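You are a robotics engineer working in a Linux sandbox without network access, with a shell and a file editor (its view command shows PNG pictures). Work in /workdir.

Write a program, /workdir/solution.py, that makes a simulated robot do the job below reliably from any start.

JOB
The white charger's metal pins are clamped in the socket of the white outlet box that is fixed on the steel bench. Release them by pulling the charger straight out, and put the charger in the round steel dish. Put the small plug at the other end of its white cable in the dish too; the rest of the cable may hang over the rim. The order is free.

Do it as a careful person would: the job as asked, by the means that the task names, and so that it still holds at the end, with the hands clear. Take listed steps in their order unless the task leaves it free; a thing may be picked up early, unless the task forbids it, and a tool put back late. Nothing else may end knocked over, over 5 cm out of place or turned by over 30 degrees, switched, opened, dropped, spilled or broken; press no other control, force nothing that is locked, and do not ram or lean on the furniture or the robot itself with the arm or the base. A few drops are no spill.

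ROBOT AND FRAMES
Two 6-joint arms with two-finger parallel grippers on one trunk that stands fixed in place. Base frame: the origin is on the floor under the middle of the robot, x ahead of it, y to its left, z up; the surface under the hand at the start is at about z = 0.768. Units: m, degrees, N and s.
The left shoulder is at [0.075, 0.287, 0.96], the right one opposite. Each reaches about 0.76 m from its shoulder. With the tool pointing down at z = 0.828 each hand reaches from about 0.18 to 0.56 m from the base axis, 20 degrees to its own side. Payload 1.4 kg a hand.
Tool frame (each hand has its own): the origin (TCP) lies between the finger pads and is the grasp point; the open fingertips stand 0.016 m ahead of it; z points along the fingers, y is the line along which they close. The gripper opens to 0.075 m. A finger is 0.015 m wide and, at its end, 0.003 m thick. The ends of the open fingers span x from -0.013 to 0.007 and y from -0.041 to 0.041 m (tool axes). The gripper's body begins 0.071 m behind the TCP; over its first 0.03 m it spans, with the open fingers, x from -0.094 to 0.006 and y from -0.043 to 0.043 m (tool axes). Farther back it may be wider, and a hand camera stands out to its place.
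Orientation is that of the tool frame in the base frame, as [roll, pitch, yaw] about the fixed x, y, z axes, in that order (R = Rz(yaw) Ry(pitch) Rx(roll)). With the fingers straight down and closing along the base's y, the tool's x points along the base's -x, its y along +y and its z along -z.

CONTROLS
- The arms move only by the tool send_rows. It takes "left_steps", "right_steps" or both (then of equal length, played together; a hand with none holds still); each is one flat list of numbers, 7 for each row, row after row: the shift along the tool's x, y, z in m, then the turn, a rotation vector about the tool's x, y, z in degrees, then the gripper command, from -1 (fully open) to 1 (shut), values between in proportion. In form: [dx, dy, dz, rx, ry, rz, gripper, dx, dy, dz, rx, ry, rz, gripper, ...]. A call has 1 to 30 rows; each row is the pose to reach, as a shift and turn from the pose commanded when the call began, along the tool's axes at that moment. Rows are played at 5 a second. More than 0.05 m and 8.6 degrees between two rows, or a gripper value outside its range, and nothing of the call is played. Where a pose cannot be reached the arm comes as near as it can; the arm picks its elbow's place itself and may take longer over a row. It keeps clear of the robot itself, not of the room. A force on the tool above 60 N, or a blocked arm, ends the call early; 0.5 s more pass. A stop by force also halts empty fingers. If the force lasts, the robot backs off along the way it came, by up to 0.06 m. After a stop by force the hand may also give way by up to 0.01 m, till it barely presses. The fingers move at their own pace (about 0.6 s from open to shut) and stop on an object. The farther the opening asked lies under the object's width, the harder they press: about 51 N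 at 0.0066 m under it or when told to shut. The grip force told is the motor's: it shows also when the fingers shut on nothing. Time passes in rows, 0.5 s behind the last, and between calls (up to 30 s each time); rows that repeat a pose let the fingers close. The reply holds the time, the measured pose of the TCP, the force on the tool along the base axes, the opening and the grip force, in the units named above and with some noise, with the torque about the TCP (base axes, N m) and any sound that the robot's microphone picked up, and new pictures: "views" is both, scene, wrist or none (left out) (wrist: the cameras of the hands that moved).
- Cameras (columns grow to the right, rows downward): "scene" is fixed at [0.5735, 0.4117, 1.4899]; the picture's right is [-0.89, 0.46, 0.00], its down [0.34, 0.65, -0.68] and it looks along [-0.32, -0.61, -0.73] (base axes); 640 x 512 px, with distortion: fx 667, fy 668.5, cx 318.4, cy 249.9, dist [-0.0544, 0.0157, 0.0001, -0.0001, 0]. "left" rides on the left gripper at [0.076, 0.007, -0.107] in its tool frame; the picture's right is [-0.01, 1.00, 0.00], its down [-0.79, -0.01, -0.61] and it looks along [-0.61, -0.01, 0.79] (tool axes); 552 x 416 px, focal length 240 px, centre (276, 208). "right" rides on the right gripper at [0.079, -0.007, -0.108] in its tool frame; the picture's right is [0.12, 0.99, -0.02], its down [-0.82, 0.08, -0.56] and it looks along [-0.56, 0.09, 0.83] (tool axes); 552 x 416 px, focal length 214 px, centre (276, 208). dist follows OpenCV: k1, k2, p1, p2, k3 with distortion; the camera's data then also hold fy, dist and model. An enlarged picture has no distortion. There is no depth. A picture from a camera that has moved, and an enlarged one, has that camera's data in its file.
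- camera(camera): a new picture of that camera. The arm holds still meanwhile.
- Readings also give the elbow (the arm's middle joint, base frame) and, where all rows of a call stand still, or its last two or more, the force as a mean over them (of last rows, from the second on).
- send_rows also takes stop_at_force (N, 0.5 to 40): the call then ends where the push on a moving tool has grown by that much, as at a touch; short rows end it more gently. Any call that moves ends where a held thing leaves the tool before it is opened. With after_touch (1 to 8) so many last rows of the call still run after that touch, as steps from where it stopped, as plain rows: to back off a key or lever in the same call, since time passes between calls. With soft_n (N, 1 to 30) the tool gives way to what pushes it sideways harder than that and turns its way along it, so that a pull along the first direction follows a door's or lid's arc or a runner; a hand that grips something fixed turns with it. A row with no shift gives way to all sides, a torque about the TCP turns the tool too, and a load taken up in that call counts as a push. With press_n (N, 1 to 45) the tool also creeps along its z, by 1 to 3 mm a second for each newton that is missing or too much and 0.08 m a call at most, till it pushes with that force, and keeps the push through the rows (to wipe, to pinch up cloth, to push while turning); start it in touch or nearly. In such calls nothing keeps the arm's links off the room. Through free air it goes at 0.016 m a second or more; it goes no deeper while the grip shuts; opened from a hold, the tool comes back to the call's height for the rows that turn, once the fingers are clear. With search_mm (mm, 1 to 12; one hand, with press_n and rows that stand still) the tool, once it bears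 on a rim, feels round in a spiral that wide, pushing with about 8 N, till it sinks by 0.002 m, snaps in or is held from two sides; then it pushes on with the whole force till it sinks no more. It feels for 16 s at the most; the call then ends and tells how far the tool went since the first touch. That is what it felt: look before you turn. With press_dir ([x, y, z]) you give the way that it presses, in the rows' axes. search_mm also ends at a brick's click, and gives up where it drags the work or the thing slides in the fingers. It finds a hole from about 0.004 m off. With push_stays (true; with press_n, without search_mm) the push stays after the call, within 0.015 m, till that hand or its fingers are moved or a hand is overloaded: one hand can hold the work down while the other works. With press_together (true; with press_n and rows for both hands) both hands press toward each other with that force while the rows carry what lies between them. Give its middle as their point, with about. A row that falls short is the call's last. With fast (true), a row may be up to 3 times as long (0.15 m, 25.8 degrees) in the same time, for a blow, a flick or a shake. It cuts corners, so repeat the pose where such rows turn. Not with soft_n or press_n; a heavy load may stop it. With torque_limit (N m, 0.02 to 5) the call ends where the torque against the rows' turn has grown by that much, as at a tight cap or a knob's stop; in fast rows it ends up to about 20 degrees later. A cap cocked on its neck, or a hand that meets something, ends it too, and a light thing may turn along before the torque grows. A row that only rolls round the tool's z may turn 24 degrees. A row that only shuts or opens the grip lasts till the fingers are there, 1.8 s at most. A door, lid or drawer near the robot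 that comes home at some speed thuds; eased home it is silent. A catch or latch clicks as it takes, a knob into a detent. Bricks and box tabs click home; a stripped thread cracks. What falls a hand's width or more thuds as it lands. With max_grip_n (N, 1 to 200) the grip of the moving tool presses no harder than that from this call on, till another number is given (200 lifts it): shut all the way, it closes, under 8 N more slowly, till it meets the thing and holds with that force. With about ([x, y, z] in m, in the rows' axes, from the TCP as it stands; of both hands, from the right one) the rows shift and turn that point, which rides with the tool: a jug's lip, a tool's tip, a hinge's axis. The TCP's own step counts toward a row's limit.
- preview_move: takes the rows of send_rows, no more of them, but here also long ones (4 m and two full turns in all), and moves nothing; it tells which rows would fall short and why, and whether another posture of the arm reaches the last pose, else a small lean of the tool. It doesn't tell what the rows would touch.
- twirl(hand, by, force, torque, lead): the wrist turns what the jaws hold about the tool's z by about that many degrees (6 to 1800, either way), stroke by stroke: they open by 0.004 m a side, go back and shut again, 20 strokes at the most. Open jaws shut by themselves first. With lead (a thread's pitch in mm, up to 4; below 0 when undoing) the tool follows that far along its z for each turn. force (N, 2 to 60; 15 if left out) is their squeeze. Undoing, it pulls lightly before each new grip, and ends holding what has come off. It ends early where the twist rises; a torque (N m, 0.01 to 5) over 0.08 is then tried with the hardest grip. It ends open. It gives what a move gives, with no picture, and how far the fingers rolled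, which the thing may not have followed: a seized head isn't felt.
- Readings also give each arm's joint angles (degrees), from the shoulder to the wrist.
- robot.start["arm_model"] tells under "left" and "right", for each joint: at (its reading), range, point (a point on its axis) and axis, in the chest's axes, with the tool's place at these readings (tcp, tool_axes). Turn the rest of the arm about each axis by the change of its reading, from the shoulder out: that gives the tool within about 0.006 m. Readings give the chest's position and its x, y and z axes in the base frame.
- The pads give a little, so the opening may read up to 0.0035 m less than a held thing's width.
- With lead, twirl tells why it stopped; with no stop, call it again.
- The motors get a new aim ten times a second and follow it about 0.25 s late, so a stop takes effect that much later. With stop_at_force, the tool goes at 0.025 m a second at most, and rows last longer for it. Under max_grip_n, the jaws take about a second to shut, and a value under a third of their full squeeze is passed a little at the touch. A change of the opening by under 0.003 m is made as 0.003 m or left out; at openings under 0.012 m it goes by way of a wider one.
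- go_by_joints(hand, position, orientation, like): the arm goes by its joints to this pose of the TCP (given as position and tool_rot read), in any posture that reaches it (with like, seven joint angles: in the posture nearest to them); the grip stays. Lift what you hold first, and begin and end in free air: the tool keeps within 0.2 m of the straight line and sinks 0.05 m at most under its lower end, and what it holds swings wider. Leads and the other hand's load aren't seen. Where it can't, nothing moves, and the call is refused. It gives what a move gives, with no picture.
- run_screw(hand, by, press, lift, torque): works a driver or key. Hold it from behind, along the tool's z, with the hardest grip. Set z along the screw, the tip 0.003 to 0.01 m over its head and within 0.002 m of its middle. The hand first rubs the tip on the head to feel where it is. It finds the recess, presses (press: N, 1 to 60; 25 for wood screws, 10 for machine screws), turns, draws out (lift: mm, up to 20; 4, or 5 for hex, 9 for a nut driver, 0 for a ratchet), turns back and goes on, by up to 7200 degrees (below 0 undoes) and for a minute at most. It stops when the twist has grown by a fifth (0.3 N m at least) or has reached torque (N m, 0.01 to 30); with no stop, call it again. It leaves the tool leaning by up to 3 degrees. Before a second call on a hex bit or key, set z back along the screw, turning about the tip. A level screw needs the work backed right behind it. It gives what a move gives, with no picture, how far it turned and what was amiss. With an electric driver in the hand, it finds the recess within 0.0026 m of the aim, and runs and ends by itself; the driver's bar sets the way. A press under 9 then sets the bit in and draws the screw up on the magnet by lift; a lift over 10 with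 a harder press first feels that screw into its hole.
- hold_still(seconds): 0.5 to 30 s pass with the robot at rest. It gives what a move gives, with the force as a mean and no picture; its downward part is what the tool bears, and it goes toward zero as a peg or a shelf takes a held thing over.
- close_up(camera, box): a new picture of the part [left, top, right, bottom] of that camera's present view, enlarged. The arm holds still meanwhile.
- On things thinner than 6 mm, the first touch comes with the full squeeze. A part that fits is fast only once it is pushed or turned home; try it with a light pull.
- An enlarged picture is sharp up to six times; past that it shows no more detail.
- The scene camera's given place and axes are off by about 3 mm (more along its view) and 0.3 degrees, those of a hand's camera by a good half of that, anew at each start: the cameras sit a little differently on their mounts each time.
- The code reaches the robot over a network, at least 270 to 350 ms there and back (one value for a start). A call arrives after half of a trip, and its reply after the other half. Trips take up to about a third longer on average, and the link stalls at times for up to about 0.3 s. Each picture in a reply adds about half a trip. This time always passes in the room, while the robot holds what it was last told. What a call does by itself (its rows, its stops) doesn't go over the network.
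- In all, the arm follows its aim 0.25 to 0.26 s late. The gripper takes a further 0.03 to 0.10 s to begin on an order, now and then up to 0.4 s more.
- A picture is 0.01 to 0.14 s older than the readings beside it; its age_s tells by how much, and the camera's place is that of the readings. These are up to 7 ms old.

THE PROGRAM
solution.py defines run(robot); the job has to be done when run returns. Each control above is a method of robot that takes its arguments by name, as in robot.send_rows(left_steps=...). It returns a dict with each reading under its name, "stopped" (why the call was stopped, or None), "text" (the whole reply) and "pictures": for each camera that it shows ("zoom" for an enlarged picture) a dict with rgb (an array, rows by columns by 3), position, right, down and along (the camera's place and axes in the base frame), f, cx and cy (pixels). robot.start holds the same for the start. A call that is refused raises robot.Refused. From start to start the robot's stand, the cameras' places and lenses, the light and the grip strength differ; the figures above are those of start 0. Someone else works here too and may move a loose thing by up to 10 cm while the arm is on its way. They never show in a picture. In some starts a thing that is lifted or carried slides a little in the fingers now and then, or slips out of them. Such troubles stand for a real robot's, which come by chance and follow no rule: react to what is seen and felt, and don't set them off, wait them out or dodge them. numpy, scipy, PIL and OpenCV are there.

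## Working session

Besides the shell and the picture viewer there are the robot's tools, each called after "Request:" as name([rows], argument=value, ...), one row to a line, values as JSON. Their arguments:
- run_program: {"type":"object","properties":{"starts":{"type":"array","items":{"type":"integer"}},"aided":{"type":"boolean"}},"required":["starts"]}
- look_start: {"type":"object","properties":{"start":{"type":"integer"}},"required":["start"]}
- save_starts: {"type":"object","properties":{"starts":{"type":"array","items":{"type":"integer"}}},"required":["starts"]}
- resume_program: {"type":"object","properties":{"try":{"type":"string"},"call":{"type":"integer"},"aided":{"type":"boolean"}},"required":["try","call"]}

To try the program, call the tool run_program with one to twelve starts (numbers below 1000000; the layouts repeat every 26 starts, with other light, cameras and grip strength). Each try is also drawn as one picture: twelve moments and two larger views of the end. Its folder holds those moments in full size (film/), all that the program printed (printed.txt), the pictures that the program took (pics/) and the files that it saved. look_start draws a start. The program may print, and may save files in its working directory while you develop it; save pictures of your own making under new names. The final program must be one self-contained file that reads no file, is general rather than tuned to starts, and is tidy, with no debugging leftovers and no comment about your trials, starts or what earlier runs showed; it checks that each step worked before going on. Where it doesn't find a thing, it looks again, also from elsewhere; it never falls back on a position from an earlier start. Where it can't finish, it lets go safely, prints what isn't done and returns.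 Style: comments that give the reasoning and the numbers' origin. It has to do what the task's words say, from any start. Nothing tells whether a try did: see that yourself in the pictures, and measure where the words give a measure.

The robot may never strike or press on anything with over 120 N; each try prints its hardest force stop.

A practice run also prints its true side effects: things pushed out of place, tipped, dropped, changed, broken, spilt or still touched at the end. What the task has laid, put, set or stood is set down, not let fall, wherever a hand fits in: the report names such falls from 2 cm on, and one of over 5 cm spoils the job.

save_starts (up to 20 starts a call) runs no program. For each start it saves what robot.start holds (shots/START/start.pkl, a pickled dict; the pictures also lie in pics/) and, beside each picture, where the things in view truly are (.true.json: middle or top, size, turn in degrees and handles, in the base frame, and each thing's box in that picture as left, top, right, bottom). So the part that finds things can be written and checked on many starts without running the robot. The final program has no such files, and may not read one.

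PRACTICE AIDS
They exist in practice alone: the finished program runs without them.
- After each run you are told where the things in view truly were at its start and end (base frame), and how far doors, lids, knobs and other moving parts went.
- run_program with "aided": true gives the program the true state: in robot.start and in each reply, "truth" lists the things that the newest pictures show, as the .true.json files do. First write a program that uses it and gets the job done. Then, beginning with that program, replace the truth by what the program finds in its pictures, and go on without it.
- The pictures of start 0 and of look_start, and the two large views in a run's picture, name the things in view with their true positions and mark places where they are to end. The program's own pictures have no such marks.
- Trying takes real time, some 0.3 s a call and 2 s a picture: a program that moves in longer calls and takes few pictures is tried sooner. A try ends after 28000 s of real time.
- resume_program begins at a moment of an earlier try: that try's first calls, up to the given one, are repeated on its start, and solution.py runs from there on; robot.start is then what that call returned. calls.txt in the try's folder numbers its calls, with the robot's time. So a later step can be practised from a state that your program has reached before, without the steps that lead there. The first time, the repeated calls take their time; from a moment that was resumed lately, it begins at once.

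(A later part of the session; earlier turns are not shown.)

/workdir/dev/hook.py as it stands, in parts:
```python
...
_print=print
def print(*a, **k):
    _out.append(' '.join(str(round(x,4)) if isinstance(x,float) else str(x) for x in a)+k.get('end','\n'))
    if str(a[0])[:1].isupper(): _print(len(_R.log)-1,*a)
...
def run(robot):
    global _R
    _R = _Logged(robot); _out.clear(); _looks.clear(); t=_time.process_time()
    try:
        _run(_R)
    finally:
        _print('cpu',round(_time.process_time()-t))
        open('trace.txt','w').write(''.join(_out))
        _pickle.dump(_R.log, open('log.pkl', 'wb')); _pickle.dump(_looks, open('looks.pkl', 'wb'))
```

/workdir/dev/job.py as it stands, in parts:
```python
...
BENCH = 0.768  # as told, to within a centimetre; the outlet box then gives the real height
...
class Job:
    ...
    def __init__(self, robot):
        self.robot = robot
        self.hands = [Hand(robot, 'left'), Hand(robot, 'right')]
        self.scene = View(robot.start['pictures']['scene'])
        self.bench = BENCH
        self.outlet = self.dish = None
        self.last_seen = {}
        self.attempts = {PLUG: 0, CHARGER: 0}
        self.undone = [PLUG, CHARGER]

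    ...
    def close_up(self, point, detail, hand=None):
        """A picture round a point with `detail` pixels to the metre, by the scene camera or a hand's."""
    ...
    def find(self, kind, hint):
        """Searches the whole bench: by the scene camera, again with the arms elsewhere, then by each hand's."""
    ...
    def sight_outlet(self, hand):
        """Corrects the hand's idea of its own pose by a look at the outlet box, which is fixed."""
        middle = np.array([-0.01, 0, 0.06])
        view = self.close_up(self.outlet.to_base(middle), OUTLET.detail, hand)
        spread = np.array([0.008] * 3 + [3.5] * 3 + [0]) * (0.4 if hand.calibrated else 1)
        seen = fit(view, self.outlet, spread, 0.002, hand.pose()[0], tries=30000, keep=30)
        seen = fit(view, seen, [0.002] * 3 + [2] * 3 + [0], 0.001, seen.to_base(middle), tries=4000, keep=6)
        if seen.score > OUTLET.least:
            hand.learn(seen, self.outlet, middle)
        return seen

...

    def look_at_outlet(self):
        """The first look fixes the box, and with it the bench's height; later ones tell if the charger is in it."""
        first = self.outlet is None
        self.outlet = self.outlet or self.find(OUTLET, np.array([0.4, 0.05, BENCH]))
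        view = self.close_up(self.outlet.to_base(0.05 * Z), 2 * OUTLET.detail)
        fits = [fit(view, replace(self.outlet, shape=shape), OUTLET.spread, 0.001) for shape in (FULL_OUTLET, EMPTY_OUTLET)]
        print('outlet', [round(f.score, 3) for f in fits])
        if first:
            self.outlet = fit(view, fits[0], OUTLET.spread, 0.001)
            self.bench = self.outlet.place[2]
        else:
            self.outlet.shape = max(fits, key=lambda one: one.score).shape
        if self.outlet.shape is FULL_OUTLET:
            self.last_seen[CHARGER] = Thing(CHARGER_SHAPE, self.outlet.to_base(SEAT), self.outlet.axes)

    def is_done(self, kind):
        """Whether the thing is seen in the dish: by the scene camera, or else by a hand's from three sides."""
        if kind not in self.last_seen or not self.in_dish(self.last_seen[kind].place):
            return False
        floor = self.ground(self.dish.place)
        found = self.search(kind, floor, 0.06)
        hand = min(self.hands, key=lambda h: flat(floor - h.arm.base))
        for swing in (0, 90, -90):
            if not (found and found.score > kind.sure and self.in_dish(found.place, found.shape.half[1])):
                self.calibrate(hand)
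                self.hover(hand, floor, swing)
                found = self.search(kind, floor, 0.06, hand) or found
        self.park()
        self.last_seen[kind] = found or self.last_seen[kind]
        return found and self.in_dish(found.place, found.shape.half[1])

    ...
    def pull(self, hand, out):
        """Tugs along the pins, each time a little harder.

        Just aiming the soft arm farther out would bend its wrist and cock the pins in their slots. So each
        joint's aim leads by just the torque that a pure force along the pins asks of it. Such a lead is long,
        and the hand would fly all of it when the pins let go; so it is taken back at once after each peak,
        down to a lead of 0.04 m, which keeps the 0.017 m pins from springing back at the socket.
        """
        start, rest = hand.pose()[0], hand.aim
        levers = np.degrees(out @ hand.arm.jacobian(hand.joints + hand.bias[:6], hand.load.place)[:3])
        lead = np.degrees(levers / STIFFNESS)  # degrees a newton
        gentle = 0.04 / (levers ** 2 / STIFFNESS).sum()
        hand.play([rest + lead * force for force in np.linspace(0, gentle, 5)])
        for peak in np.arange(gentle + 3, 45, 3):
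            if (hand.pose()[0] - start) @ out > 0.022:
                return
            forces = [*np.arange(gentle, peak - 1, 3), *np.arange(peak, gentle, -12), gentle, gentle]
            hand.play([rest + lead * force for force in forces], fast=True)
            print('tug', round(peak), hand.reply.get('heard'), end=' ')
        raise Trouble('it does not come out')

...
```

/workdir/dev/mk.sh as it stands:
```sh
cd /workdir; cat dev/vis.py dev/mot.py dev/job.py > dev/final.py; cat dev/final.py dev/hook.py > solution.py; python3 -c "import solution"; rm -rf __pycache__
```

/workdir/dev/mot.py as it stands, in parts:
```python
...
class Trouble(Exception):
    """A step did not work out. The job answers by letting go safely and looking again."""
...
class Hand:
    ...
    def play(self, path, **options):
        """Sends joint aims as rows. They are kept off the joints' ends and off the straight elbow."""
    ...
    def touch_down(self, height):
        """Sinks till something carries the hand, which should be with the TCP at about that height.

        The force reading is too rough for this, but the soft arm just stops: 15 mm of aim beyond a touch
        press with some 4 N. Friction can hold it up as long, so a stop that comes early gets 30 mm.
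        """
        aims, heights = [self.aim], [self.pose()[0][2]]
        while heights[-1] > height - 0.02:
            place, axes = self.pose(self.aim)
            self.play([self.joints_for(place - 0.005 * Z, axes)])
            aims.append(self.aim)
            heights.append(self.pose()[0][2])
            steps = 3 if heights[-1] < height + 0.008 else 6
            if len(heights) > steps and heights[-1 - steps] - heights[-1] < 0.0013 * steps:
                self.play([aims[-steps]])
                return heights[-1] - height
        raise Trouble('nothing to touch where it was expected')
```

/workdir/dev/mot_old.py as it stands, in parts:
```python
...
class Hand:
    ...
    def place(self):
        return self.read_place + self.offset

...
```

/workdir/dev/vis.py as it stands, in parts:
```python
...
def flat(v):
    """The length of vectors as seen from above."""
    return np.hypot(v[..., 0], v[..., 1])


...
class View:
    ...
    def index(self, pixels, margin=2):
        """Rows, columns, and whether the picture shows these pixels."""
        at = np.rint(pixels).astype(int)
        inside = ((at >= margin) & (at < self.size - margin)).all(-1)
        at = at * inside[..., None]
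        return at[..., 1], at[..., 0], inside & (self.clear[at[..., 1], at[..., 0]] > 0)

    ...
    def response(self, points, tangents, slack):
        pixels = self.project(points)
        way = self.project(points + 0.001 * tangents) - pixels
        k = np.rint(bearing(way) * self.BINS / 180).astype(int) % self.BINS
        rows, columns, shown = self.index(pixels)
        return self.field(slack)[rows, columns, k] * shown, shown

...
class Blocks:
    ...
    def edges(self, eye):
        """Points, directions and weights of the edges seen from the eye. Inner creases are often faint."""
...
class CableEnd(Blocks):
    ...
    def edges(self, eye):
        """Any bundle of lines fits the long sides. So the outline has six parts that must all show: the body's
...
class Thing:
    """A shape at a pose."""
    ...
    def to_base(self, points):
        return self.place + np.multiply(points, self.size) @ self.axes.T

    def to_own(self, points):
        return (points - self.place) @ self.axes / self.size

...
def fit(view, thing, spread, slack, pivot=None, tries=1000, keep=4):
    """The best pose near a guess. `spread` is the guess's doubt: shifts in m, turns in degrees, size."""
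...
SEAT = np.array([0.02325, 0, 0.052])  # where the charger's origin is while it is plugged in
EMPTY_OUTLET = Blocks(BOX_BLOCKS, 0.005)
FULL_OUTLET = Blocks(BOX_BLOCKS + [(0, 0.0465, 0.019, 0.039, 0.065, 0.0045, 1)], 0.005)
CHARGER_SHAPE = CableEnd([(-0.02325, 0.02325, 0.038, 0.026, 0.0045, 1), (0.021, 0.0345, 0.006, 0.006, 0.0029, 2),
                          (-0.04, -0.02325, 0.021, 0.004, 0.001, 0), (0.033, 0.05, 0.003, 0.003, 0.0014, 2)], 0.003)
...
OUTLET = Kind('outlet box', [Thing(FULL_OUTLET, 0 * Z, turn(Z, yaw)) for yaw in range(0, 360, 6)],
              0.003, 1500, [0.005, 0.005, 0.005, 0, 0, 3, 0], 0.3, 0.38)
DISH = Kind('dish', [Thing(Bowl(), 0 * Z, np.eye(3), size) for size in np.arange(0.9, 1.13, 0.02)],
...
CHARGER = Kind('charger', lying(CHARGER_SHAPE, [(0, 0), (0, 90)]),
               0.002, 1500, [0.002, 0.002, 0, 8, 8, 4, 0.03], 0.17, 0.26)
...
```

Request:
run_program(starts=[29,13,10,16], aided=true)

```text
start 29: the program ran to its end; ended at 167 s after 84 calls; force stops 0; side effects: none; picture: runs/013_start29/film.png
truly, at the start (base frame, m): white charger middle [0.391, -0.016, 0.812], turned 133.0 degrees; steel parts dish middle [0.514, -0.181, 0.781], turned 133.0 degrees; charging plug middle [0.494, -0.028, 0.764], turned -179.0 degrees; white charging lead middle [0.511, 0.076, 0.767]
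truly, at the end (base frame, m): white charger middle [0.498, -0.19, 0.789], turned 179.0 degrees; steel parts dish middle [0.514, -0.181, 0.781], turned 133.0 degrees; charging plug middle [0.54, -0.205, 0.781], turned -175.0 degrees; spray button middle [0.61, -0.667, 0.884], slid to -0.0 (shut 0.0, open 0.005)
truly, parts that move: spray button slides from 0 (shut) to 5 (open) mm: -0 at the start, -0 to -0 on the way, -0 at the end
cpu 36

start 13: the program ran to its end; ended at 189 s after 96 calls; force stops 0; side effects: none; picture: runs/013_start13/film.png
truly, at the start (base frame, m): white charger middle [0.549, 0.3, 0.828], turned 92.0 degrees; steel parts dish middle [0.531, 0.094, 0.797], turned 92.0 degrees; charging plug middle [0.647, 0.162, 0.779], turned 175.0 degrees; spray button middle [0.272, -0.233, 0.899], slid to -0.0 (shut 0.0, open 0.005); screen cleaner bottle middle [0.272, -0.233, 0.831], turned 85.0 degrees; magnifying glass middle [0.596, -0.188, 0.785], turned -127.0 degrees
truly, at the end (base frame, m): white charger middle [0.549, 0.082, 0.804], turned 162.0 degrees; steel parts dish middle [0.531, 0.094, 0.797], turned 92.0 degrees; charging plug middle [0.504, 0.092, 0.798], turned 144.0 degrees; spray button middle [0.272, -0.233, 0.899], slid to -0.0 (shut 0.0, open 0.005); screen cleaner bottle middle [0.272, -0.233, 0.831], turned 85.0 degrees
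truly, parts that move: spray button slides from 0 (shut) to 5 (open) mm: -0 at the start, -0 to -0 on the way, -0 at the end
cpu 45

start 10: the program ran to its end; ended at 217 s after 115 calls; force stops 0; side effects: none; picture: runs/013_start10/film.png
truly, at the start (base frame, m): white charger middle [0.476, 0.419, 0.822], turned 97.0 degrees; steel parts dish middle [0.476, 0.212, 0.793], turned 97.0 degrees; charging plug middle [0.541, 0.293, 0.774], turned -112.0 degrees; spray button middle [0.238, -0.173, 0.894], slid to -0.0 (shut 0.0, open 0.005); screen cleaner bottle middle [0.238, -0.173, 0.825], turned 48.0 degrees; magnifying glass middle [0.591, -0.109, 0.78], turned -153.0 degrees; microfibre cloth middle [0.65, -0.482, 0.773], its own corners [[0.833, -0.631, 0.774], [0.799, -0.309, 0.775], [0.477, -0.338, 0.773], [0.512, -0.659, 0.776]], 100% lying open; blue phone back cover middle [0.716, -0.175, 0.774], turned 136.0 degrees; broken orange pick middle [0.653, -0.001, 0.771], turned 63.0 degrees; new phone battery middle [0.736, -0.052, 0.772], turned 105.0 degrees
truly, at the end (base frame, m): white charger middle [0.466, 0.201, 0.801], turned 158.0 degrees; steel parts dish middle [0.476, 0.212, 0.793], turned 97.0 degrees; charging plug middle [0.503, 0.193, 0.788], turned -139.0 degrees; spray button middle [0.238, -0.173, 0.894], slid to -0.0 (shut 0.0, open 0.005); screen cleaner bottle middle [0.238, -0.173, 0.825], turned 48.0 degrees; white charging lead middle [0.548, 0.341, 0.788]
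truly, parts that move: spray button slides from 0 (shut) to 5 (open) mm: -0 at the start, -0 to -0 on the way, -0 at the end
cpu 82

start 16: the program ran to its end; ended at 566 s after 305 calls; force stops 0; side effects: none; picture: runs/013_start16/film.png
truly, at the start (base frame, m): white charger middle [0.417, -0.061, 0.822], turned -132.0 degrees; steel parts dish middle [0.571, 0.076, 0.792], turned -132.0 degrees; charging plug middle [0.374, 0.106, 0.773], turned 6.0 degrees; white charging lead middle [0.307, 0.03, 0.776]; small dust brush middle [0.415, 0.219, 0.774], turned -2.0 degrees; black pry stick middle [0.388, 0.31, 0.773], turned -137.0 degrees
truly, at the end (base frame, m): 
73 With the charger: the fingers shut to 0.0000 m, so not on the body.
111 With the charger: the fingers shut to 0.0000 m, so not on the body.
149 With the charger: the fingers shut to 0.0000 m, so not on the body.
186 With the charger: the fingers shut to 0.0000 m, so not on the body.
223 With the charger: the fingers shut to 0.0000 m, so not on the body.
260 With the charger: the fingers shut to 0.0000 m, so not on the body.
297 With the charger: the fingers shut to 0.0000 m, so not on the body.
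305 Not done: the charger was not seen to lie in the dish.
cpu 179
```

```bash
cd /workdir && head -c 3800 runs/013_start16/trace.txt | cut -c1-230; echo; for s in 29 13 10; do echo == $s; grep -v sight runs/013_start$s/trace.txt | cut -c1-130; done
```

```text
3-3 search outlet box 0.6 scene 0.68 err [ 2.1  7.  -5.6] yaw 1 tilt 90
outlet [np.float64(0.644), np.float64(0.666)]
5-5 search dish 0.6 scene 0.62 err [ 5.5  9.8 -7.9] yaw 0 tilt 0
6-6 search plug 0.6 scene 0.47 err [ 3.5  4.2 -6.7] yaw 0 tilt 90
8 sight left 0.48 [-0.2 -1.2  2.2 -3.4  0.9 -0.4] [-3.2  2.1 -2.4] miss [-8.3  4.6 -0.1] [1.2 2.6 0.3] box err [ 2.8  7.6 -6.9] yaw 1 tilt 90
10-10 search plug 0.02 left 0.4 err [ 2.7  6.6 -6.7] yaw 0 tilt 90
grasp plug 0.0
13-13 search plug 0.02 left 0.46 err [ 0.4  6.9 -6.7] yaw 1 tilt 90
16 touch_down 7 1.9 hd/roll/lean [-84.   -0.1  20. ]
23 shut left 0.0104 hd/roll/lean [-84.   -0.3  20.5]
set plug 1.7
27-27 search dish 0.02 left 0.49 err [ 2.3  4.6 -7.7] yaw 0 tilt 0
30 touch_down 6 6.5 hd/roll/lean [-130.2   10.3    9.7]
outlet [np.float64(0.647), np.float64(0.676)]
41-41 search dish 0.6 scene 0.59 err [ 5.8 10.2 -8.1] yaw 0 tilt 0
42-42 search plug 0.06 scene 0.5 err [202.2   5.5   5.8] yaw -52 tilt 90
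43-43 search charger 0.6 scene 0.31 err [ 14.1  31.7 -45.9] yaw 2 tilt 90
45 sight right 0.36 [-0.   1.6 -1.3  0.5  0.  -1.5] [1.9 1.8 1. ] miss [-1.3 -3.   5.4] [ 0.4 -1.   1.5] box err [ 2.8  7.6 -6.9] yaw 1 tilt 90
47-47 search charger 0.02 right None true [0.417, -0.061, 0.822] -132.0 tilt 90
48-48 search charger 0.12 scene 0.27 err [ 14.1  31.8 -45.9] yaw 2 tilt 90
grasp charger 2.3
51-51 search charger 0.02 right None true [0.417, -0.061, 0.822] -132.0 tilt 90
52-53 search charger 0.12 scene None true [0.417, -0.061, 0.822] -132.0 tilt 90
54-59 search charger 0.12 right None true [0.417, -0.061, 0.822] -132.0 tilt 90
66 touch_down 7 50.8 hd/roll/lean [-49.   -3.6  45.9]
With the charger: the fingers shut to 0.0000 m, so not on the body.
outlet [np.float64(0.617), np.float64(0.676)]
80-80 search dish 0.6 scene 0.6 err [ 5.6 10.  -8. ] yaw 0 tilt 0
81-81 search plug 0.06 scene 0.41 err [200.7   4.    5.8] yaw -52 tilt 90
82-82 search charger 0.6 scene 0.28 err [ 13.4  32.3 -45.9] yaw 1 tilt 90
84-84 search charger 0.02 right None true [0.417, -0.061, 0.822] -132.0 tilt 90
85-86 search charger 0.12 scene 0.25 err [ 13.4  32.4 -45.9] yaw 2 tilt 90
grasp charger 2.1
89-89 search charger 0.02 right None true [0.417, -0.061, 0.822] -132.0 tilt 90
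90-91 search charger 0.12 scene None true [0.417, -0.061, 0.822] -132.0 tilt 90
92-97 search charger 0.12 right None true [0.417, -0.061, 0.822] -132.0 tilt 90
104 touch_down 7 48.9 hd/roll/lean [-49.9  -3.8  45.4]
With the charger: the fingers shut to 0.0000 m, so not on the body.
outlet [np.float64(0.601), np.float64(0.673)]
118-118 search dish 0.6 scene 0.61 err [ 5.9 10.  -7.9] yaw 0 tilt 0
119-119 search plug 0.06 scene 0.5 err [202.1   5.4   5.8] yaw -52 tilt 90
120-120 search charger 0.6 scene 0.3 err [ 13.3  33.  -45.9] yaw 0 tilt 90
122-122 search charger 0.02 right None true [0.417, -0.061, 0.822] -132.0 tilt 90
123-124 search charger 0.12 scene 0.25 err [ 13.4  33.2 -45.9] yaw 1 tilt 90
grasp charger 2.0
127-127 search charger 0.02 right None true [0.417, -0.061, 0.822] -132.0 tilt 90
128-129 search charger 0.12 scene None true [0.417, -0.061, 0.822] -132.0 tilt 90
130-135 search charger 0.12 right None true [0.417, -0.061, 0.822] -132.0 tilt 90
142 touch_down 7 48.3 hd/roll/lean [-50.5  -3.6  45.8]
With the charger: the fingers shut to 0.0000 m, so not on the body.
outlet [np.float64(0.595), np.float64(0.677)]
156-156 search dish 0.6 scene 0.59 err [ 5.7  9.9 -8. ] yaw 0 tilt 0
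157-157 search plug 0.06 scene 0.42 err [200.6   3.9   5.8] yaw -52 tilt 90
158-158 search charger 0.6 scene 0.31 err [ 13.2  33.1 -45.9] yaw 0 tilt 90
160-160 search charger 0.02 right None true [0.417, -0.061, 0.822] -132.0 tilt 90
161-161 search charger 0.12 scene 0.27 err [ 13.2  33.1 -45.9] yaw 0 tilt 90
grasp charger 2.0
164-164 search charger 0.02

== 29
3-3 search outlet box 0.6 scene 0.51 err [-6.6 -6.9 -1.8] yaw 1 tilt 90
outlet [np.float64(0.478), np.float64(0.446)]
5-5 search dish 0.6 scene 0.64 err [ -7.  -11.2  -2.1] yaw 0 tilt 0
6-6 search plug 0.6 scene 0.42 err [-6.7 -3.5 -2.9] yaw 0 tilt 90
10-10 search plug 0.02 right 0.42 err [-3.7 -2.6 -2.9] yaw -0 tilt 90
grasp plug 0.2
13-13 search plug 0.02 right 0.42 err [-5.9  1.5 -2.9] yaw -0 tilt 90
17 touch_down 7 7.7 hd/roll/lean [90.6 -0.3 10.3]
24 shut right 0.0103 hd/roll/lean [90.7 -0.1 10.4]
set plug 0.4
28-28 search dish 0.02 right 0.57 err [-6.9 -4.3 -2.1] yaw 0 tilt 0
31 touch_down 6 6.5 hd/roll/lean [89.7 -0.1  4.9]
outlet [np.float64(0.488), np.float64(0.446)]
42-42 search dish 0.6 scene 0.63 err [ -7.1 -10.7  -1.7] yaw 0 tilt 0
43-43 search plug 0.06 scene 0.39 err [ -7.3 -10.7  -7.4] yaw -3 tilt 83
54 shut right 0.0372 hd/roll/lean [43.6 -0.   3.8]
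tug 8 None tug 11 None tug 14 None tug 17 None tug 20 None    heard 62 pop
tug 23 pop set charger 2.0
66-66 search dish 0.02 right 0.54 err [ -8.5 -12.1  -2. ] yaw 0 tilt 0
68 touch_down 9 0.4 hd/roll/lean [90.   4.4  5.1]
outlet [np.float64(0.383), np.float64(0.478)]
82-82 search dish 0.6 scene 0.56 err [ -7.  -11.4  -2. ] yaw 0 tilt 0
83-83 search plug 0.06 scene 0.41 err [ -7.4 -10.5  -7.4] yaw -3 tilt 84
84-84 search charger 0.06 scene 0.49 err [ -7.3 -14.8  -5.6] yaw -2 tilt 84
== 13
3-5 search outlet box 0.6 scene 0.51 err [ 0.3  0.2 -3.9] yaw -1 tilt 90
outlet [np.float64(0.486), np.float64(0.436)]
7-8 search dish 0.6 scene 0.5 err [-2.2  0.2 -2.5] yaw 0 tilt 0
9-9 search plug 0.6 scene 0.47 err [ 0.9  3.7 -2.4] yaw 1 tilt 90
13-13 search plug 0.02 left 0.54 err [ 7.2  4.8 -2.4] yaw -0 tilt 90
grasp plug 10.9
16-16 search plug 0.02 left 0.47 err [ 6.8  6.1 -2.4] yaw 0 tilt 90
20 touch_down 9 -0.6 hd/roll/lean [104.8 -12.6 -15.4]
29 shut left 0.0103 hd/roll/lean [104.8 -12.5 -15.3]
set plug 0.3
33-33 search dish 0.02 left 0.64 err [ 1.2 -3.2 -2.2] yaw 0 tilt 0
36 touch_down 7 2.3 hd/roll/lean [59.7 -0.4 -5. ]
outlet [np.float64(0.491), np.float64(0.44)]
48-48 search dish 0.6 scene 0.52 err [-2.3  0.3 -2.4] yaw 0 tilt 0
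49-49 search plug 0.06 scene 0.29 err [-4.9  3.3 -8.9] yaw 30 tilt 67
63 shut left 0.0371 hd/roll/lean [1.4 0.3 8.2]
tug 8 None tug 11 None tug 14 None tug 17 None tug 20 None    heard 71 pop
tug 23 pop set charger 0.8
75-75 search dish 0.02 left 0.61 err [ 2.6 -1.4 -2.1] yaw 0 tilt 0
78 touch_down 7 4.7 hd/roll/lean [70.  -5.4 10. ]
outlet [np.float64(0.392), np.float64(0.462)]
90-90 search dish 0.6 scene 0.53 err [-2.5  0.1 -2.5] yaw 0 tilt 0
91-91 search plug 0.06 scene 0.2 err [-4.8  3.8 -8.9] yaw 28 tilt 68
93-93 search plug 0.06 left 0.34 err [ 4.5 -2.1 -8.9] yaw -12 tilt 68
96-96 search charger 0.06 scene 0.31 err [-4.1 -0.3 -5.1] yaw 4 tilt 86
== 10
4-32 search outlet box 0.6 scene 0.51 err [ 3.4 -1.3 -3.2] yaw -1 tilt 90
outlet [np.float64(0.456), np.float64(0.405)]
34-36 search dish 0.6 scene 0.56 err [-0.  -2.  -4.5] yaw 0 tilt 0
37-37 search plug 0.6 scene 0.44 err [ 0.4  0.4 -3. ] yaw 1 tilt 90
41-41 search plug 0.02 left 0.39 err [-0.9 -1.  -3. ] yaw 0 tilt 90
grasp plug 9.7
44-44 search plug 0.02 left 0.37 err [-1.6 -1.7 -3. ] yaw 0 tilt 90
47 touch_down 7 8.5 hd/roll/lean [-31.9  -2.2   5.9]
54 shut left 0.0102 hd/roll/lean [-32.   -1.1   5.9]
set plug 0.7
58-58 search dish 0.02 left 0.36 err [-0.7 -6.9 -4.3] yaw 0 tilt 0
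62 touch_down 8 8.2 hd/roll/lean [-59.7   5.6  15.5]
outlet [np.float64(0.454), np.float64(0.403)]
75-75 search dish 0.6 scene 0.52 err [-1.2 -1.6 -4.5] yaw 0 tilt 0
76-76 search plug 0.06 scene 0.51 err [-3.9  2.3 -7.5] yaw 11 tilt 79
87 shut left 0.0374 hd/roll/lean [6.5 1.3 5.1]
tug 8 None tug 11 None tug 14 None tug 17 None    heard 94 pop
tug 20 pop set charger 2.0
98-98 search dish 0.02 left 0.33 err [ 9.  -3.9 -4.3] yaw 0 tilt 0
100 touch_down 8 6.0 hd/roll/lean [70.   3.7  5. ]
outlet [np.float64(0.357), np.float64(0.422)]
113-113 search dish 0.6 scene 0.51 err [-0.9 -2.4 -4.6] yaw 0 tilt 0
114-114 search plug 0.06 scene 0.43 err [-1.9  1.5 -4.5] yaw -0 tilt 90
115-115 search charger 0.06 scene 0.38 err [-2.1 -1.  -7.7] yaw 9 tilt 83
```

View /workdir/runs/013_start16/film.png

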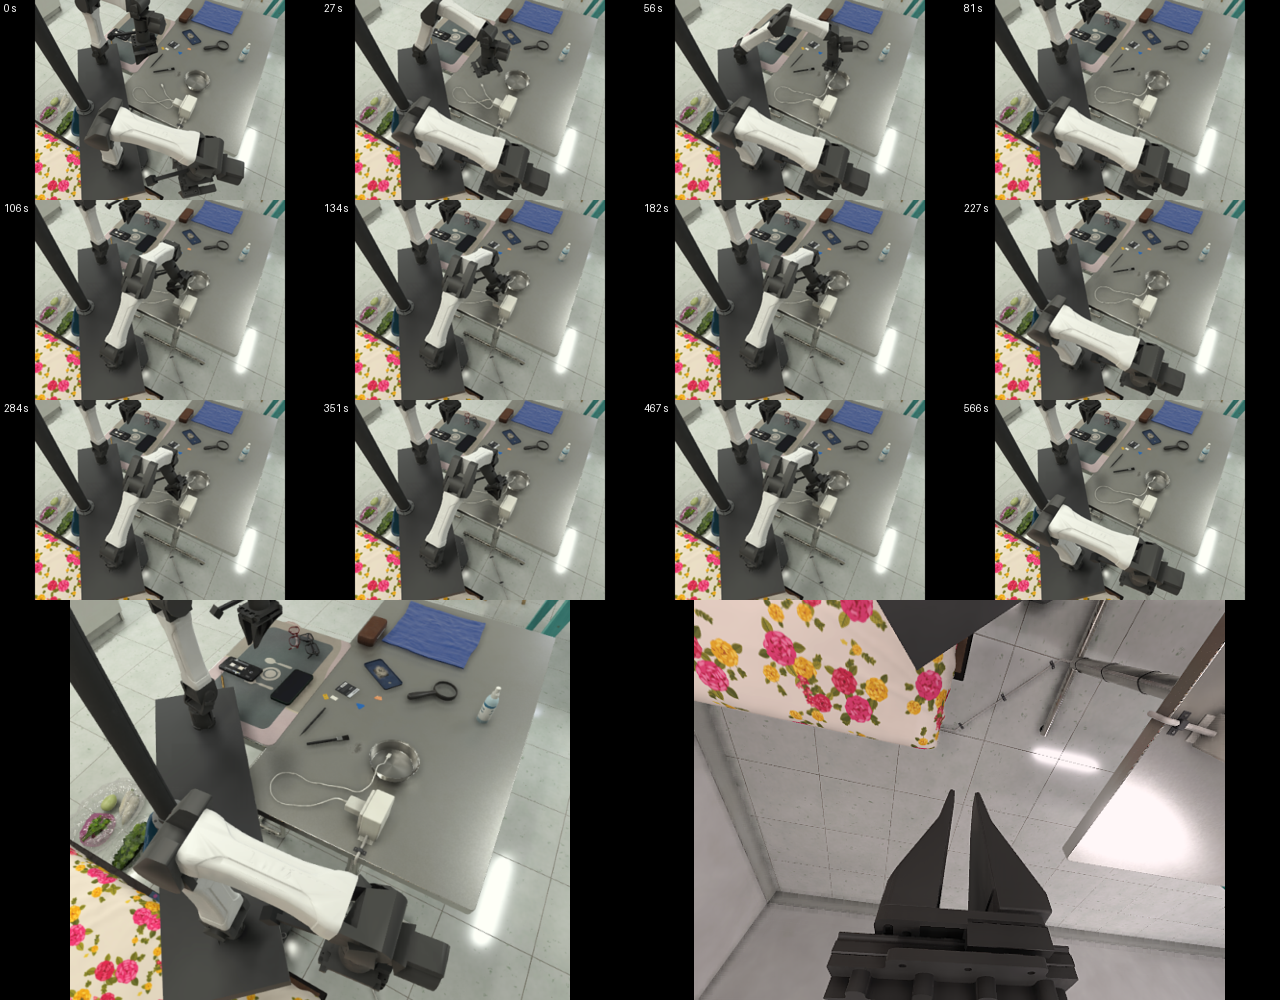

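```bash
cd /workdir && python3 - <<'E'
s=open('dev/job.py').read()
a=s.index("    def look_at_outlet"); b=s.index("    def is_done")
s=s[:a]+'''    def look_at_outlet(self):
        """The first look fixes the box, and with it the bench's height. Later ones tell whether the charger is
        still in it, by how well its edges show against then; in doubt, what the hand has felt stands."""
        outlet = self.outlet or self.find(OUTLET, np.array([0.4, 0.05, BENCH]))
        view = self.close_up(outlet.to_base(0.05 * Z), 3000)
        for slack in (0.002, 0.001):
            outlet = fit(view, replace(outlet, shape=FULL_OUTLET), OUTLET.spread, slack)
        points, tangents, _ = outlet.edges(view)
        showing = view.response(points, tangents, 2)[0][outlet.to_own(points)[:, 0] > 0.002].mean()
        print('outlet', round(outlet.score, 2), round(showing, 2))
        if self.outlet is None:
            self.outlet, self.bench, self.first_showing = outlet, outlet.place[2], showing
        elif self.attempts[CHARGER] and not 0.35 < showing / self.first_showing < 0.7:
            self.outlet.shape = FULL_OUTLET if showing > self.first_showing / 2 else EMPTY_OUTLET
        if self.outlet.shape is FULL_OUTLET:
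            self.last_seen[CHARGER] = Thing(CHARGER_SHAPE, self.outlet.to_base(SEAT), self.outlet.axes)

'''+s[b:]
s=s.replace("self.outlet = self.dish = None","self.outlet = self.dish = self.first_showing = None")
s=s.replace("self.close_up(self.outlet.to_base(middle), OUTLET.detail, hand)","self.close_up(self.outlet.to_base(middle), 1500, hand)")
s=s.replace("@ out > 0.022:","@ out > 0.027:")
open('dev/job.py','w').write(s)
v=open('dev/vis.py').read()
v=v.replace("0.003, 1500, [0.005, 0.005, 0.005, 0, 0, 3, 0]","0.003, 1000, [0.005, 0.005, 0.005, 0, 0, 3, 0]")
open('dev/vis.py','w').write(v)
m=open('dev/mot.py').read()
m=m.replace('''                self.play([aims[-steps]])
''','''                self.play([aims[-steps]])
                if heights[-1] > height + 0.02:
                    raise Trouble('something is in the way under the hand')
''')
open('dev/mot.py','w').write(m)
h=open('dev/hook.py').read()
h=h.replace('''        _print('cpu',round(_time.process_time()-t))
''','''        _print('cpu',round(_time.process_time()-t))
        if _R.T:
            _R.camera(camera='scene'); d=np.array(_R.T['steel parts dish']['centre'])
            print('END',*[f"{n[-7:]} r {flat(np.array(_R.T[n]['centre'])-d)*1000:.0f} dz {(_R.T[n]['centre'][2]-d[2])*1000:.0f} tilt {_R.T[n]['tilt']};" for n in ('white charger','charging plug')])
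''')
open('dev/hook.py','w').write(h)
E
sh dev/mk.sh; rm -rf runs/00[3-9]* runs/01[01]*
```

```text
(no output)
```

Request:
run_program(starts=[16,0,1,2,4,5,18,21], aided=true)

```text
start 16: the program ran to its end; ended at 266 s after 131 calls; force stops 0; side effects: none; picture: runs/014_start16/film.png
truly, at the start (base frame, m): white charger middle [0.417, -0.061, 0.822], turned -132.0 degrees; steel parts dish middle [0.571, 0.076, 0.792], turned -132.0 degrees; charging plug middle [0.374, 0.106, 0.773], turned 6.0 degrees; white charging lead middle [0.307, 0.03, 0.776]; small dust brush middle [0.415, 0.219, 0.774], turned -2.0 degrees; black pry stick middle [0.388, 0.31, 0.773], turned -137.0 degrees
truly, at the end (base frame, m): 
cpu 52
131 END charger r 206 dz 30 tilt 90; ng plug r 199 dz -19 tilt 90;

start 0: the program ran to its end; ended at 173 s after 87 calls; force stops 0; side effects: none; picture: runs/014_start0/film.png
truly, at the start (base frame, m): white charger middle [0.353, 0.009, 0.82], turned 133.0 degrees; steel parts dish middle [0.476, -0.156, 0.788], turned 133.0 degrees; charging plug middle [0.511, 0.012, 0.771], turned -126.0 degrees; white charging lead middle [0.462, 0.132, 0.774]; small dust brush middle [0.638, -0.027, 0.772], turned -44.0 degrees
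truly, at the end (base frame, m): white charger middle [0.495, -0.159, 0.795], turned -149.0 degrees; steel parts dish middle [0.476, -0.16, 0.788], turned 134.0 degrees; charging plug middle [0.467, -0.193, 0.787], turned -163.0 degrees; spray button middle [0.567, -0.507, 0.892], slid to -0.0 (shut 0.0, open 0.005); screen cleaner bottle middle [0.567, -0.507, 0.823], turned 117.0 degrees
truly, parts that move: spray button slides from 0 (shut) to 5 (open) mm: -0 at the start, -0 to -0 on the way, -0 at the end
cpu 40
87 END charger r 19 dz 7 tilt 88; ng plug r 34 dz -1 tilt 87;

start 1: the program ran to its end; ended at 180 s after 86 calls; force stops 0; side effects: none; picture: runs/014_start1/film.png
truly, at the start (base frame, m): white charger middle [0.369, 0.01, 0.811], turned 136.0 degrees; steel parts dish middle [0.5, -0.15, 0.781], turned 136.0 degrees; charging plug middle [0.567, -0.018, 0.762], turned -76.0 degrees; white charging lead middle [0.493, 0.079, 0.765]
truly, at the end (base frame, m): white charger middle [0.483, -0.158, 0.787], turned 180.0 degrees; steel parts dish middle [0.5, -0.15, 0.781], turned 136.0 degrees; charging plug middle [0.534, -0.161, 0.779], turned -136.0 degrees; spray button middle [0.561, -0.594, 0.883], slid to -0.0 (shut 0.0, open 0.005); screen cleaner bottle middle [0.561, -0.594, 0.814], turned 169.0 degrees
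truly, parts that move: spray button slides from 0 (shut) to 5 (open) mm: -0 at the start, -0 to -0 on the way, -0 at the end
cpu 39
86 END charger r 19 dz 6 tilt 89; ng plug r 36 dz -2 tilt 90;

start 2: the program ran to its end; ended at 229 s after 116 calls; force stops 0; side effects: none; picture: runs/014_start2/film.png
truly, at the start (base frame, m): white charger middle [0.33, -0.008, 0.811], turned 137.0 degrees; steel parts dish middle [0.462, -0.167, 0.778], turned 137.0 degrees; charging plug middle [0.502, -0.005, 0.762], turned -87.0 degrees; white charging lead middle [0.438, 0.063, 0.765]
truly, at the end (base frame, m): white charger middle [0.443, -0.178, 0.787], turned -172.0 degrees; steel parts dish middle [0.462, -0.167, 0.778], turned 137.0 degrees; charging plug middle [0.493, -0.177, 0.778], turned -148.0 degrees; spray button middle [0.532, -0.536, 0.882], slid to -0.0 (shut 0.0, open 0.005); screen cleaner bottle middle [0.532, -0.536, 0.814], turned 155.0 degrees
truly, parts that move: spray button slides from 0 (shut) to 5 (open) mm: -0 at the start, -0 to -0 on the way, -0 at the end
63 With the charger: stopped in row 9 (right hand): the arm was blocked; the commanded pose is now the measured one.
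cpu 46
116 END charger r 22 dz 9 tilt 84; ng plug r 33 dz 0 tilt 89;

start 4: the program ran to its end; ended at 170 s after 86 calls; force stops 0; side effects: none; picture: runs/014_start4/film.png
truly, at the start (base frame, m): white charger middle [0.325, -0.009, 0.814], turned 140.0 degrees; steel parts dish middle [0.466, -0.16, 0.782], turned 140.0 degrees; charging plug middle [0.535, 0.001, 0.766], turned -116.0 degrees; white charging lead middle [0.447, 0.082, 0.768]; small dust brush middle [0.642, -0.045, 0.766], turned -51.0 degrees
truly, at the end (base frame, m): white charger middle [0.483, -0.16, 0.79], turned -149.0 degrees; steel parts dish middle [0.466, -0.16, 0.782], turned 140.0 degrees; charging plug middle [0.455, -0.189, 0.782], turned -159.0 degrees; spray button middle [0.6, -0.518, 0.886], slid to -0.0 (shut 0.0, open 0.005); screen cleaner bottle middle [0.6, -0.518, 0.817], turned 166.0 degrees
truly, parts that move: spray button slides from 0 (shut) to 5 (open) mm: -0 at the start, -0 to -0 on the way, -0 at the end
cpu 39
86 END charger r 17 dz 8 tilt 87; ng plug r 31 dz 0 tilt 81;

start 5: the program ran to its end; ended at 248 s after 127 calls; force stops 0; side effects: none; picture: runs/014_start5/film.png
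truly, at the start (base frame, m): white charger middle [0.35, 0.035, 0.813], turned 141.0 degrees; steel parts dish middle [0.495, -0.112, 0.782], turned 141.0 degrees; charging plug middle [0.511, 0.015, 0.765], turned 178.0 degrees; white charging lead middle [0.436, 0.158, 0.767]; small dust brush middle [0.647, 0.068, 0.765], turned 9.0 degrees
truly, at the end (base frame, m): white charger middle [0.51, -0.116, 0.79], turned -171.0 degrees; steel parts dish middle [0.496, -0.113, 0.782], turned 142.0 degrees; charging plug middle [0.474, -0.124, 0.781], turned 167.0 degrees; spray button middle [0.617, -0.565, 0.885], slid to -0.0 (shut 0.0, open 0.005); screen cleaner bottle middle [0.617, -0.565, 0.816], turned 96.0 degrees
truly, parts that move: spray button slides from 0 (shut) to 5 (open) mm: -0 at the start, -0 to -0 on the way, -0 at the end
71 With the charger: stopped in row 9 (right hand): the arm was blocked; the commanded pose is now the measured one.
cpu 46
127 END charger r 14 dz 8 tilt 85; ng plug r 25 dz -1 tilt 77;

start 18: the program ran to its end; ended at 248 s after 124 calls; force stops 0; side effects: none; picture: runs/014_start18/film.png
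truly, at the start (base frame, m): white charger middle [0.412, -0.021, 0.824], turned -130.0 degrees; steel parts dish middle [0.561, 0.122, 0.792], turned -130.0 degrees; charging plug middle [0.438, 0.169, 0.775], turned -29.0 degrees; small dust brush middle [0.418, 0.249, 0.776], turned 25.0 degrees; black pry stick middle [0.399, 0.334, 0.775], turned -131.0 degrees; white charging lead middle [0.313, 0.09, 0.778]; blue opening pick middle [0.515, 0.339, 0.772], turned -57.0 degrees; yellow sim card middle [0.497, 0.428, 0.772], turned 166.0 degrees; green phone middle [0.333, 0.522, 0.779], turned 138.0 degrees; white sim card middle [0.496, 0.527, 0.772], turned -69.0 degrees; new phone battery middle [0.565, 0.478, 0.773], turned -173.0 degrees; screwdriver swivel cap middle [0.101, 0.549, 0.778], turned to -0.0 degrees (shut 0.0, open 360.0); table mat middle [0.264, 0.62, 0.773], turned -130.0 degrees
truly, at the end (base frame, m): white charger middle [0.573, 0.108, 0.799], turned -83.0 degrees; steel parts dish middle [0.562, 0.122, 0.792], turned -130.0 degrees; charging plug middle [0.555, 0.154, 0.791], turned -29.0 degrees; green phone middle [0.333, 0.522, 0.779], turned 138.0 degrees; screwdriver swivel cap middle [0.101, 0.549, 0.778], turned to -0.0 degrees (shut 0.0, open 360.0); black pry stick middle [0.399, 0.334, 0.775], turned -131.0 degrees; table mat middle [0.264, 0.62, 0.773], turned -130.0 degrees; precision screwdriver middle [0.1, 0.603, 0.778], turned 2.0 degrees; yellow sim card middle [0.497, 0.428, 0.772], turned 166.0 degrees; small dust brush middle [0.418, 0.249, 0.776], turned 25.0 degrees; white sim card middle [0.496, 0.527, 0.772], turned -69.0 degrees; blue opening pick middle [0.515, 0.339, 0.772], turned -57.0 degrees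; new phone battery middle [0.565, 0.478, 0.773], turned -173.0 degrees; white charging lead middle [0.419, 0.104, 0.788]
truly, parts that move: screwdriver swivel cap turns from 0 (shut) to 360 (open) degrees: -0 at the start, -0 to -0 on the way, -0 at the end
cpu 51
124 END charger r 18 dz 7 tilt 89; ng plug r 33 dz -1 tilt 88;

start 21: the program ran to its end; ended at 2853 s after 845 calls; force stops 0; side effects: none; picture: runs/014_start21/film.png
truly, at the start (base frame, m): 
truly, at the end (base frame, m): 
210 With the plug: the plug is nowhere to be seen.
333 With the plug: the plug is nowhere to be seen.
456 With the plug: the plug is nowhere to be seen.
581 With the plug: the plug is nowhere to be seen.
704 With the plug: the plug is nowhere to be seen.
827 With the plug: the plug is nowhere to be seen.
844 Not done: the plug was not seen to lie in the dish.
cpu 2095
845 END charger r 12 dz 13 tilt 79; ng plug r 21 dz -4 tilt 90;
```

```bash
cd /workdir; for s in 2 5; do echo == $s; grep -E "tug|outlet 0|shut|STOP" runs/014_start$s/trace.txt | cut -c1-230; done; echo == 16;  grep -vE "sight|search dish" runs/014_start16/trace.txt | cut -c1-100; echo == 21; grep -vE "sight" runs/014_start21/trace.txt | cut -c1-100 | head -48; grep -h "^outlet" runs/014*/trace.txt | tr '\n' ';'
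```

```text
== 2
outlet 0.51 0.52
23 shut right 0.0106 hd/roll/lean [ 2.3  2.9 15.1]
outlet 0.5 0.49
54 shut right 0.0371 hd/roll/lean [46.6 -0.8  3.7]
tug 8 None tug 11 None tug 14 None tug 17 None tug 20 None tug 23 None    STOP 63 stopped in row 9 (right hand): the arm was blocked; the commanded pose is now the measured one
outlet 0.45 0.38
85 shut right 0.0378 hd/roll/lean [46.7 -0.3  4.1]
tug 8 None tug 11 None tug 14 None tug 17 None tug 20 None    heard 93 pop
tug 23 pop set charger 1.6
outlet 0.38 -0.03
== 5
outlet 0.54 0.51
23 shut left 0.0104 hd/roll/lean [-90.8  -0.1  30.1]
outlet 0.55 0.54
62 shut right 0.0372 hd/roll/lean [51.  0.  4.]
tug 8 None tug 11 None tug 14 None tug 17 None tug 20 None tug 23 None    STOP 71 stopped in row 9 (right hand): the arm was blocked; the commanded pose is now the measured one
outlet 0.51 0.56
94 shut right 0.0372 hd/roll/lean [50.5 -0.1  4. ]
tug 8 None tug 11 None tug 14 None tug 17 None tug 20 None tug 23 None    heard 103 pop
tug 26 pop set charger 2.1
outlet 0.43 -0.03
== 16
3-3 search outlet box 0.6 scene 0.63 err [ 1.9  6.4 -5.2] yaw 0 tilt 90
outlet 0.64 0.59
6-6 search plug 0.6 scene 0.48 err [ 3.4  4.  -6.5] yaw 1 tilt 90
10-10 search plug 0.02 left 0.54 err [ 2.6  6.7 -6.5] yaw 1 tilt 90
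grasp plug 0.0
13-13 search plug 0.02 left 0.47 err [ 0.3  6.8 -6.5] yaw 1 tilt 90
16 touch_down 7 1.8 hd/roll/lean [-83.   -0.1  20.4]
23 shut left 0.0104 hd/roll/lean [-83.2  -0.3  20.7]
set plug 1.7
30 touch_down 7 6.1 hd/roll/lean [-130.1   10.8    9.6]
outlet 0.65 0.6
43-43 search plug 0.06 scene 0.49 err [204.9   3.4   6. ] yaw -54 tilt 90
57 shut right 0.0372 hd/roll/lean [138.6   0.3   3.9]
tug 11 None tug 14 None tug 17 None tug 20 None tug 23 None tug 26 None tug 29 None    heard 67 pop
tug 32 pop set charger 28.7
73 touch_down 8 0.3 hd/roll/lean [138.8   1.1   4.4]
outlet 0.57 -0.0
87-87 search plug 0.06 scene 0.48 err [204.8   3.1   6. ] yaw -53 tilt 90
88-88 search charger 0.6 scene 0.6 err [-61.9  81.2 -45.7] yaw 1 tilt 90
90-90 search charger 0.02 right 0.57 err [-67.   81.2 -45.7] yaw 2 tilt 90
grasp charger 0.0
93-93 search charger 0.02 right 0.2 err [-85.1  94.2 -39.7] yaw 2 tilt 90
96 touch_down 8 -0.6 hd/roll/lean [-39.7   0.4  40. ]
104 shut right 0.0372 hd/roll/lean [-39.3   0.5  40.1]
set charger 0.8
112 touch_down 7 6.7 hd/roll/lean [10.2  1.1 46.8]
outlet 0.57 -0.0
125-125 search plug 0.06 scene 0.26 err [204.   10.3   6. ] yaw -33 tilt 90
127-127 search plug 0.06 left 0.32 err [207.4   0.9   6. ] yaw -33 tilt 90
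130-130 search charger 0.06 scene 0.59 err [199.9 139.9 -33.2] yaw 62 tilt 90
END charger r 206 dz 30 tilt 90; ng plug r 199 dz -19 tilt 90;
== 21
3-3 search outlet box 0.6 scene 0.52 at [418.4 -96.5 768.3] yaw 129
outlet 0.49 0.54
5-5 search dish 0.6 scene 0.67 at [582.9  32.8 771.7] yaw -0
6-6 search plug 0.6 scene 0.29 at [466.1  54.1 774.9] yaw -178
10-10 search plug 0.02 right 0.4 at [468.1  56.1 774.9] yaw -178
grasp plug 0.0
13-13 search plug 0.02 right 0.31 at [469.   55.3 774.9] yaw -179
16 touch_down 7 3.4 hd/roll/lean [ 1.7 -0.2 34.8]
23 shut right 0.0104 hd/roll/lean [ 1.8  0.  34.8]
set plug 0.7
27-27 search dish 0.02 right 0.53 at [593.6  25.7 772.1] yaw 0
30 touch_down 8 3.7 hd/roll/lean [ 0.3  0.5 41.3]
outlet 0.49 0.52
43-43 search dish 0.6 scene 0.67 at [583.   32.7 771.7] yaw 0
44-44 search plug 0.06 scene 0.56 at [604.8  19.4 787.4] yaw 180
57 shut right 0.0371 hd/roll/lean [128.7   0.3   4. ]
tug 11 None tug 14 None tug 17 None tug 20 None tug 23 None tug 26 None tug 29 None    heard 67 pop
tug 32 pop set charger 21.0
71-71 search dish 0.02 right 0.45 at [588.5  26.5 772.5] yaw 0
73 touch_down 9 -1.1 hd/roll/lean [109.9 -21.6  15.2]
outlet 0.44 -0.0
87-87 search dish 0.6 scene 0.63 at [583.1  32.8 771.9] yaw -0
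88-88 search plug 0.06 scene None 
92-93 search plug 0.06 left None true [0.603, 0.027, 0.79] -88.0 tilt 90
95-96 search plug 0.06 left None true [0.603, 0.027, 0.79] -88.0 tilt 90
99-100 search plug 0.06 left None true [0.603, 0.027, 0.79] -88.0 tilt 90
103-103 search charger 0.06 scene 0.43 err [-5.9 -4.5 -9.8] yaw 10 tilt 79
104-138 search plug 0.6 scene None true [0.603, 0.027, 0.79] -88.0 tilt 90
141-175 search plug 0.6 scene None true [0.603, 0.027, 0.79] -88.0 tilt 90
179-195 search plug 0.3 left None true [0.603, 0.027, 0.79] -88.0 tilt 90
198-210 search plug 0.3 right None true [0.603, 0.027, 0.79] -88.0 tilt 90
With the plug: the plug is nowhere to be seen.
outlet 0.43 -0.01
213-213 search dish 0.6 scene 0.63 err [-1.2 -3.3 -1.4] yaw 0 tilt 0
214-214 search plug 0.06 scene None true [0.603, 0.027, 0.79] -88.0 tilt 90
216-217 search plug 0.06 left None true [0.603, 0.027, 0.79] -88.0 tilt 90
219-220 search plug 0.06 left None true [0.603, 0.027, 0.79] -88.0 tilt 90
223-224 search plug 0.06 left None true [0.603, 0.027, 0.79] -88.0 tilt 90
227-227 search charger 0.06 scene 0.44 err [-6.  -4.7 -9.8] yaw 10 tilt 79
228-262 search plug 0.6 scene None true [0.603, 0.027, 0.79] -88.0 tilt 90
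265-299 search plug 0.6 scene None true [0.603, 0.027, 0.79] -88.0 tilt 90
303-317 search plug 0.3 left None true [0.603, 0.027, 0.79] -88.0 tilt 90
320-333 search plug 0.3 right None true [0.603, 0.027, 0.79] -88.0 tilt 90
With the plug: the plug is nowhere to be seen.
outlet 0.44 -0.01
336-336 search dish 0.6 scene 0.63 err [-1.2 -3.3 -1.4] yaw 0 tilt 0
337-337 search plug 0.06 scene None true [0.603, 0.027, 0.79] -88.0 tilt 90
339-340 search plug 0.06 left None true [0.603, 0.027, 0.79] -88.0 tilt 90
outlet 0.45 0.46;outlet 0.45 0.47;outlet 0.37 0.02;outlet 0.61 0.61;outlet 0.6 0.58;outlet 0.48 0.01;outlet 0.64 0.59;outlet 0.65 0.6;outlet 0.57 -0.0;outlet 0.57 -0.0;outlet 0.5 0.53;outlet 0.5 0.53;outlet 0.45 0.01;outlet 0.46 0.0;outlet 0.51 0.52;outlet 0.5 0.49;outlet 0.45 0.38;outlet 0.38 -0.03;outlet 0.49 0.54;outlet 0.49 0.52;outlet 0.44 -0.0;outlet 0.43 -0.01;outlet 0.44 -0.01;outlet 0.44 -0.0;outlet 0.43 -0.01;outlet 0.44 -0.01;outlet 0.44 -0.01;outlet 0.43 0.51;outlet 0.44 0.53;outlet 0.35 0.03;outlet 0.54 0.51;outlet 0.55 0.54;outlet 0.51 0.56;outlet 0.43 -0.03;
```

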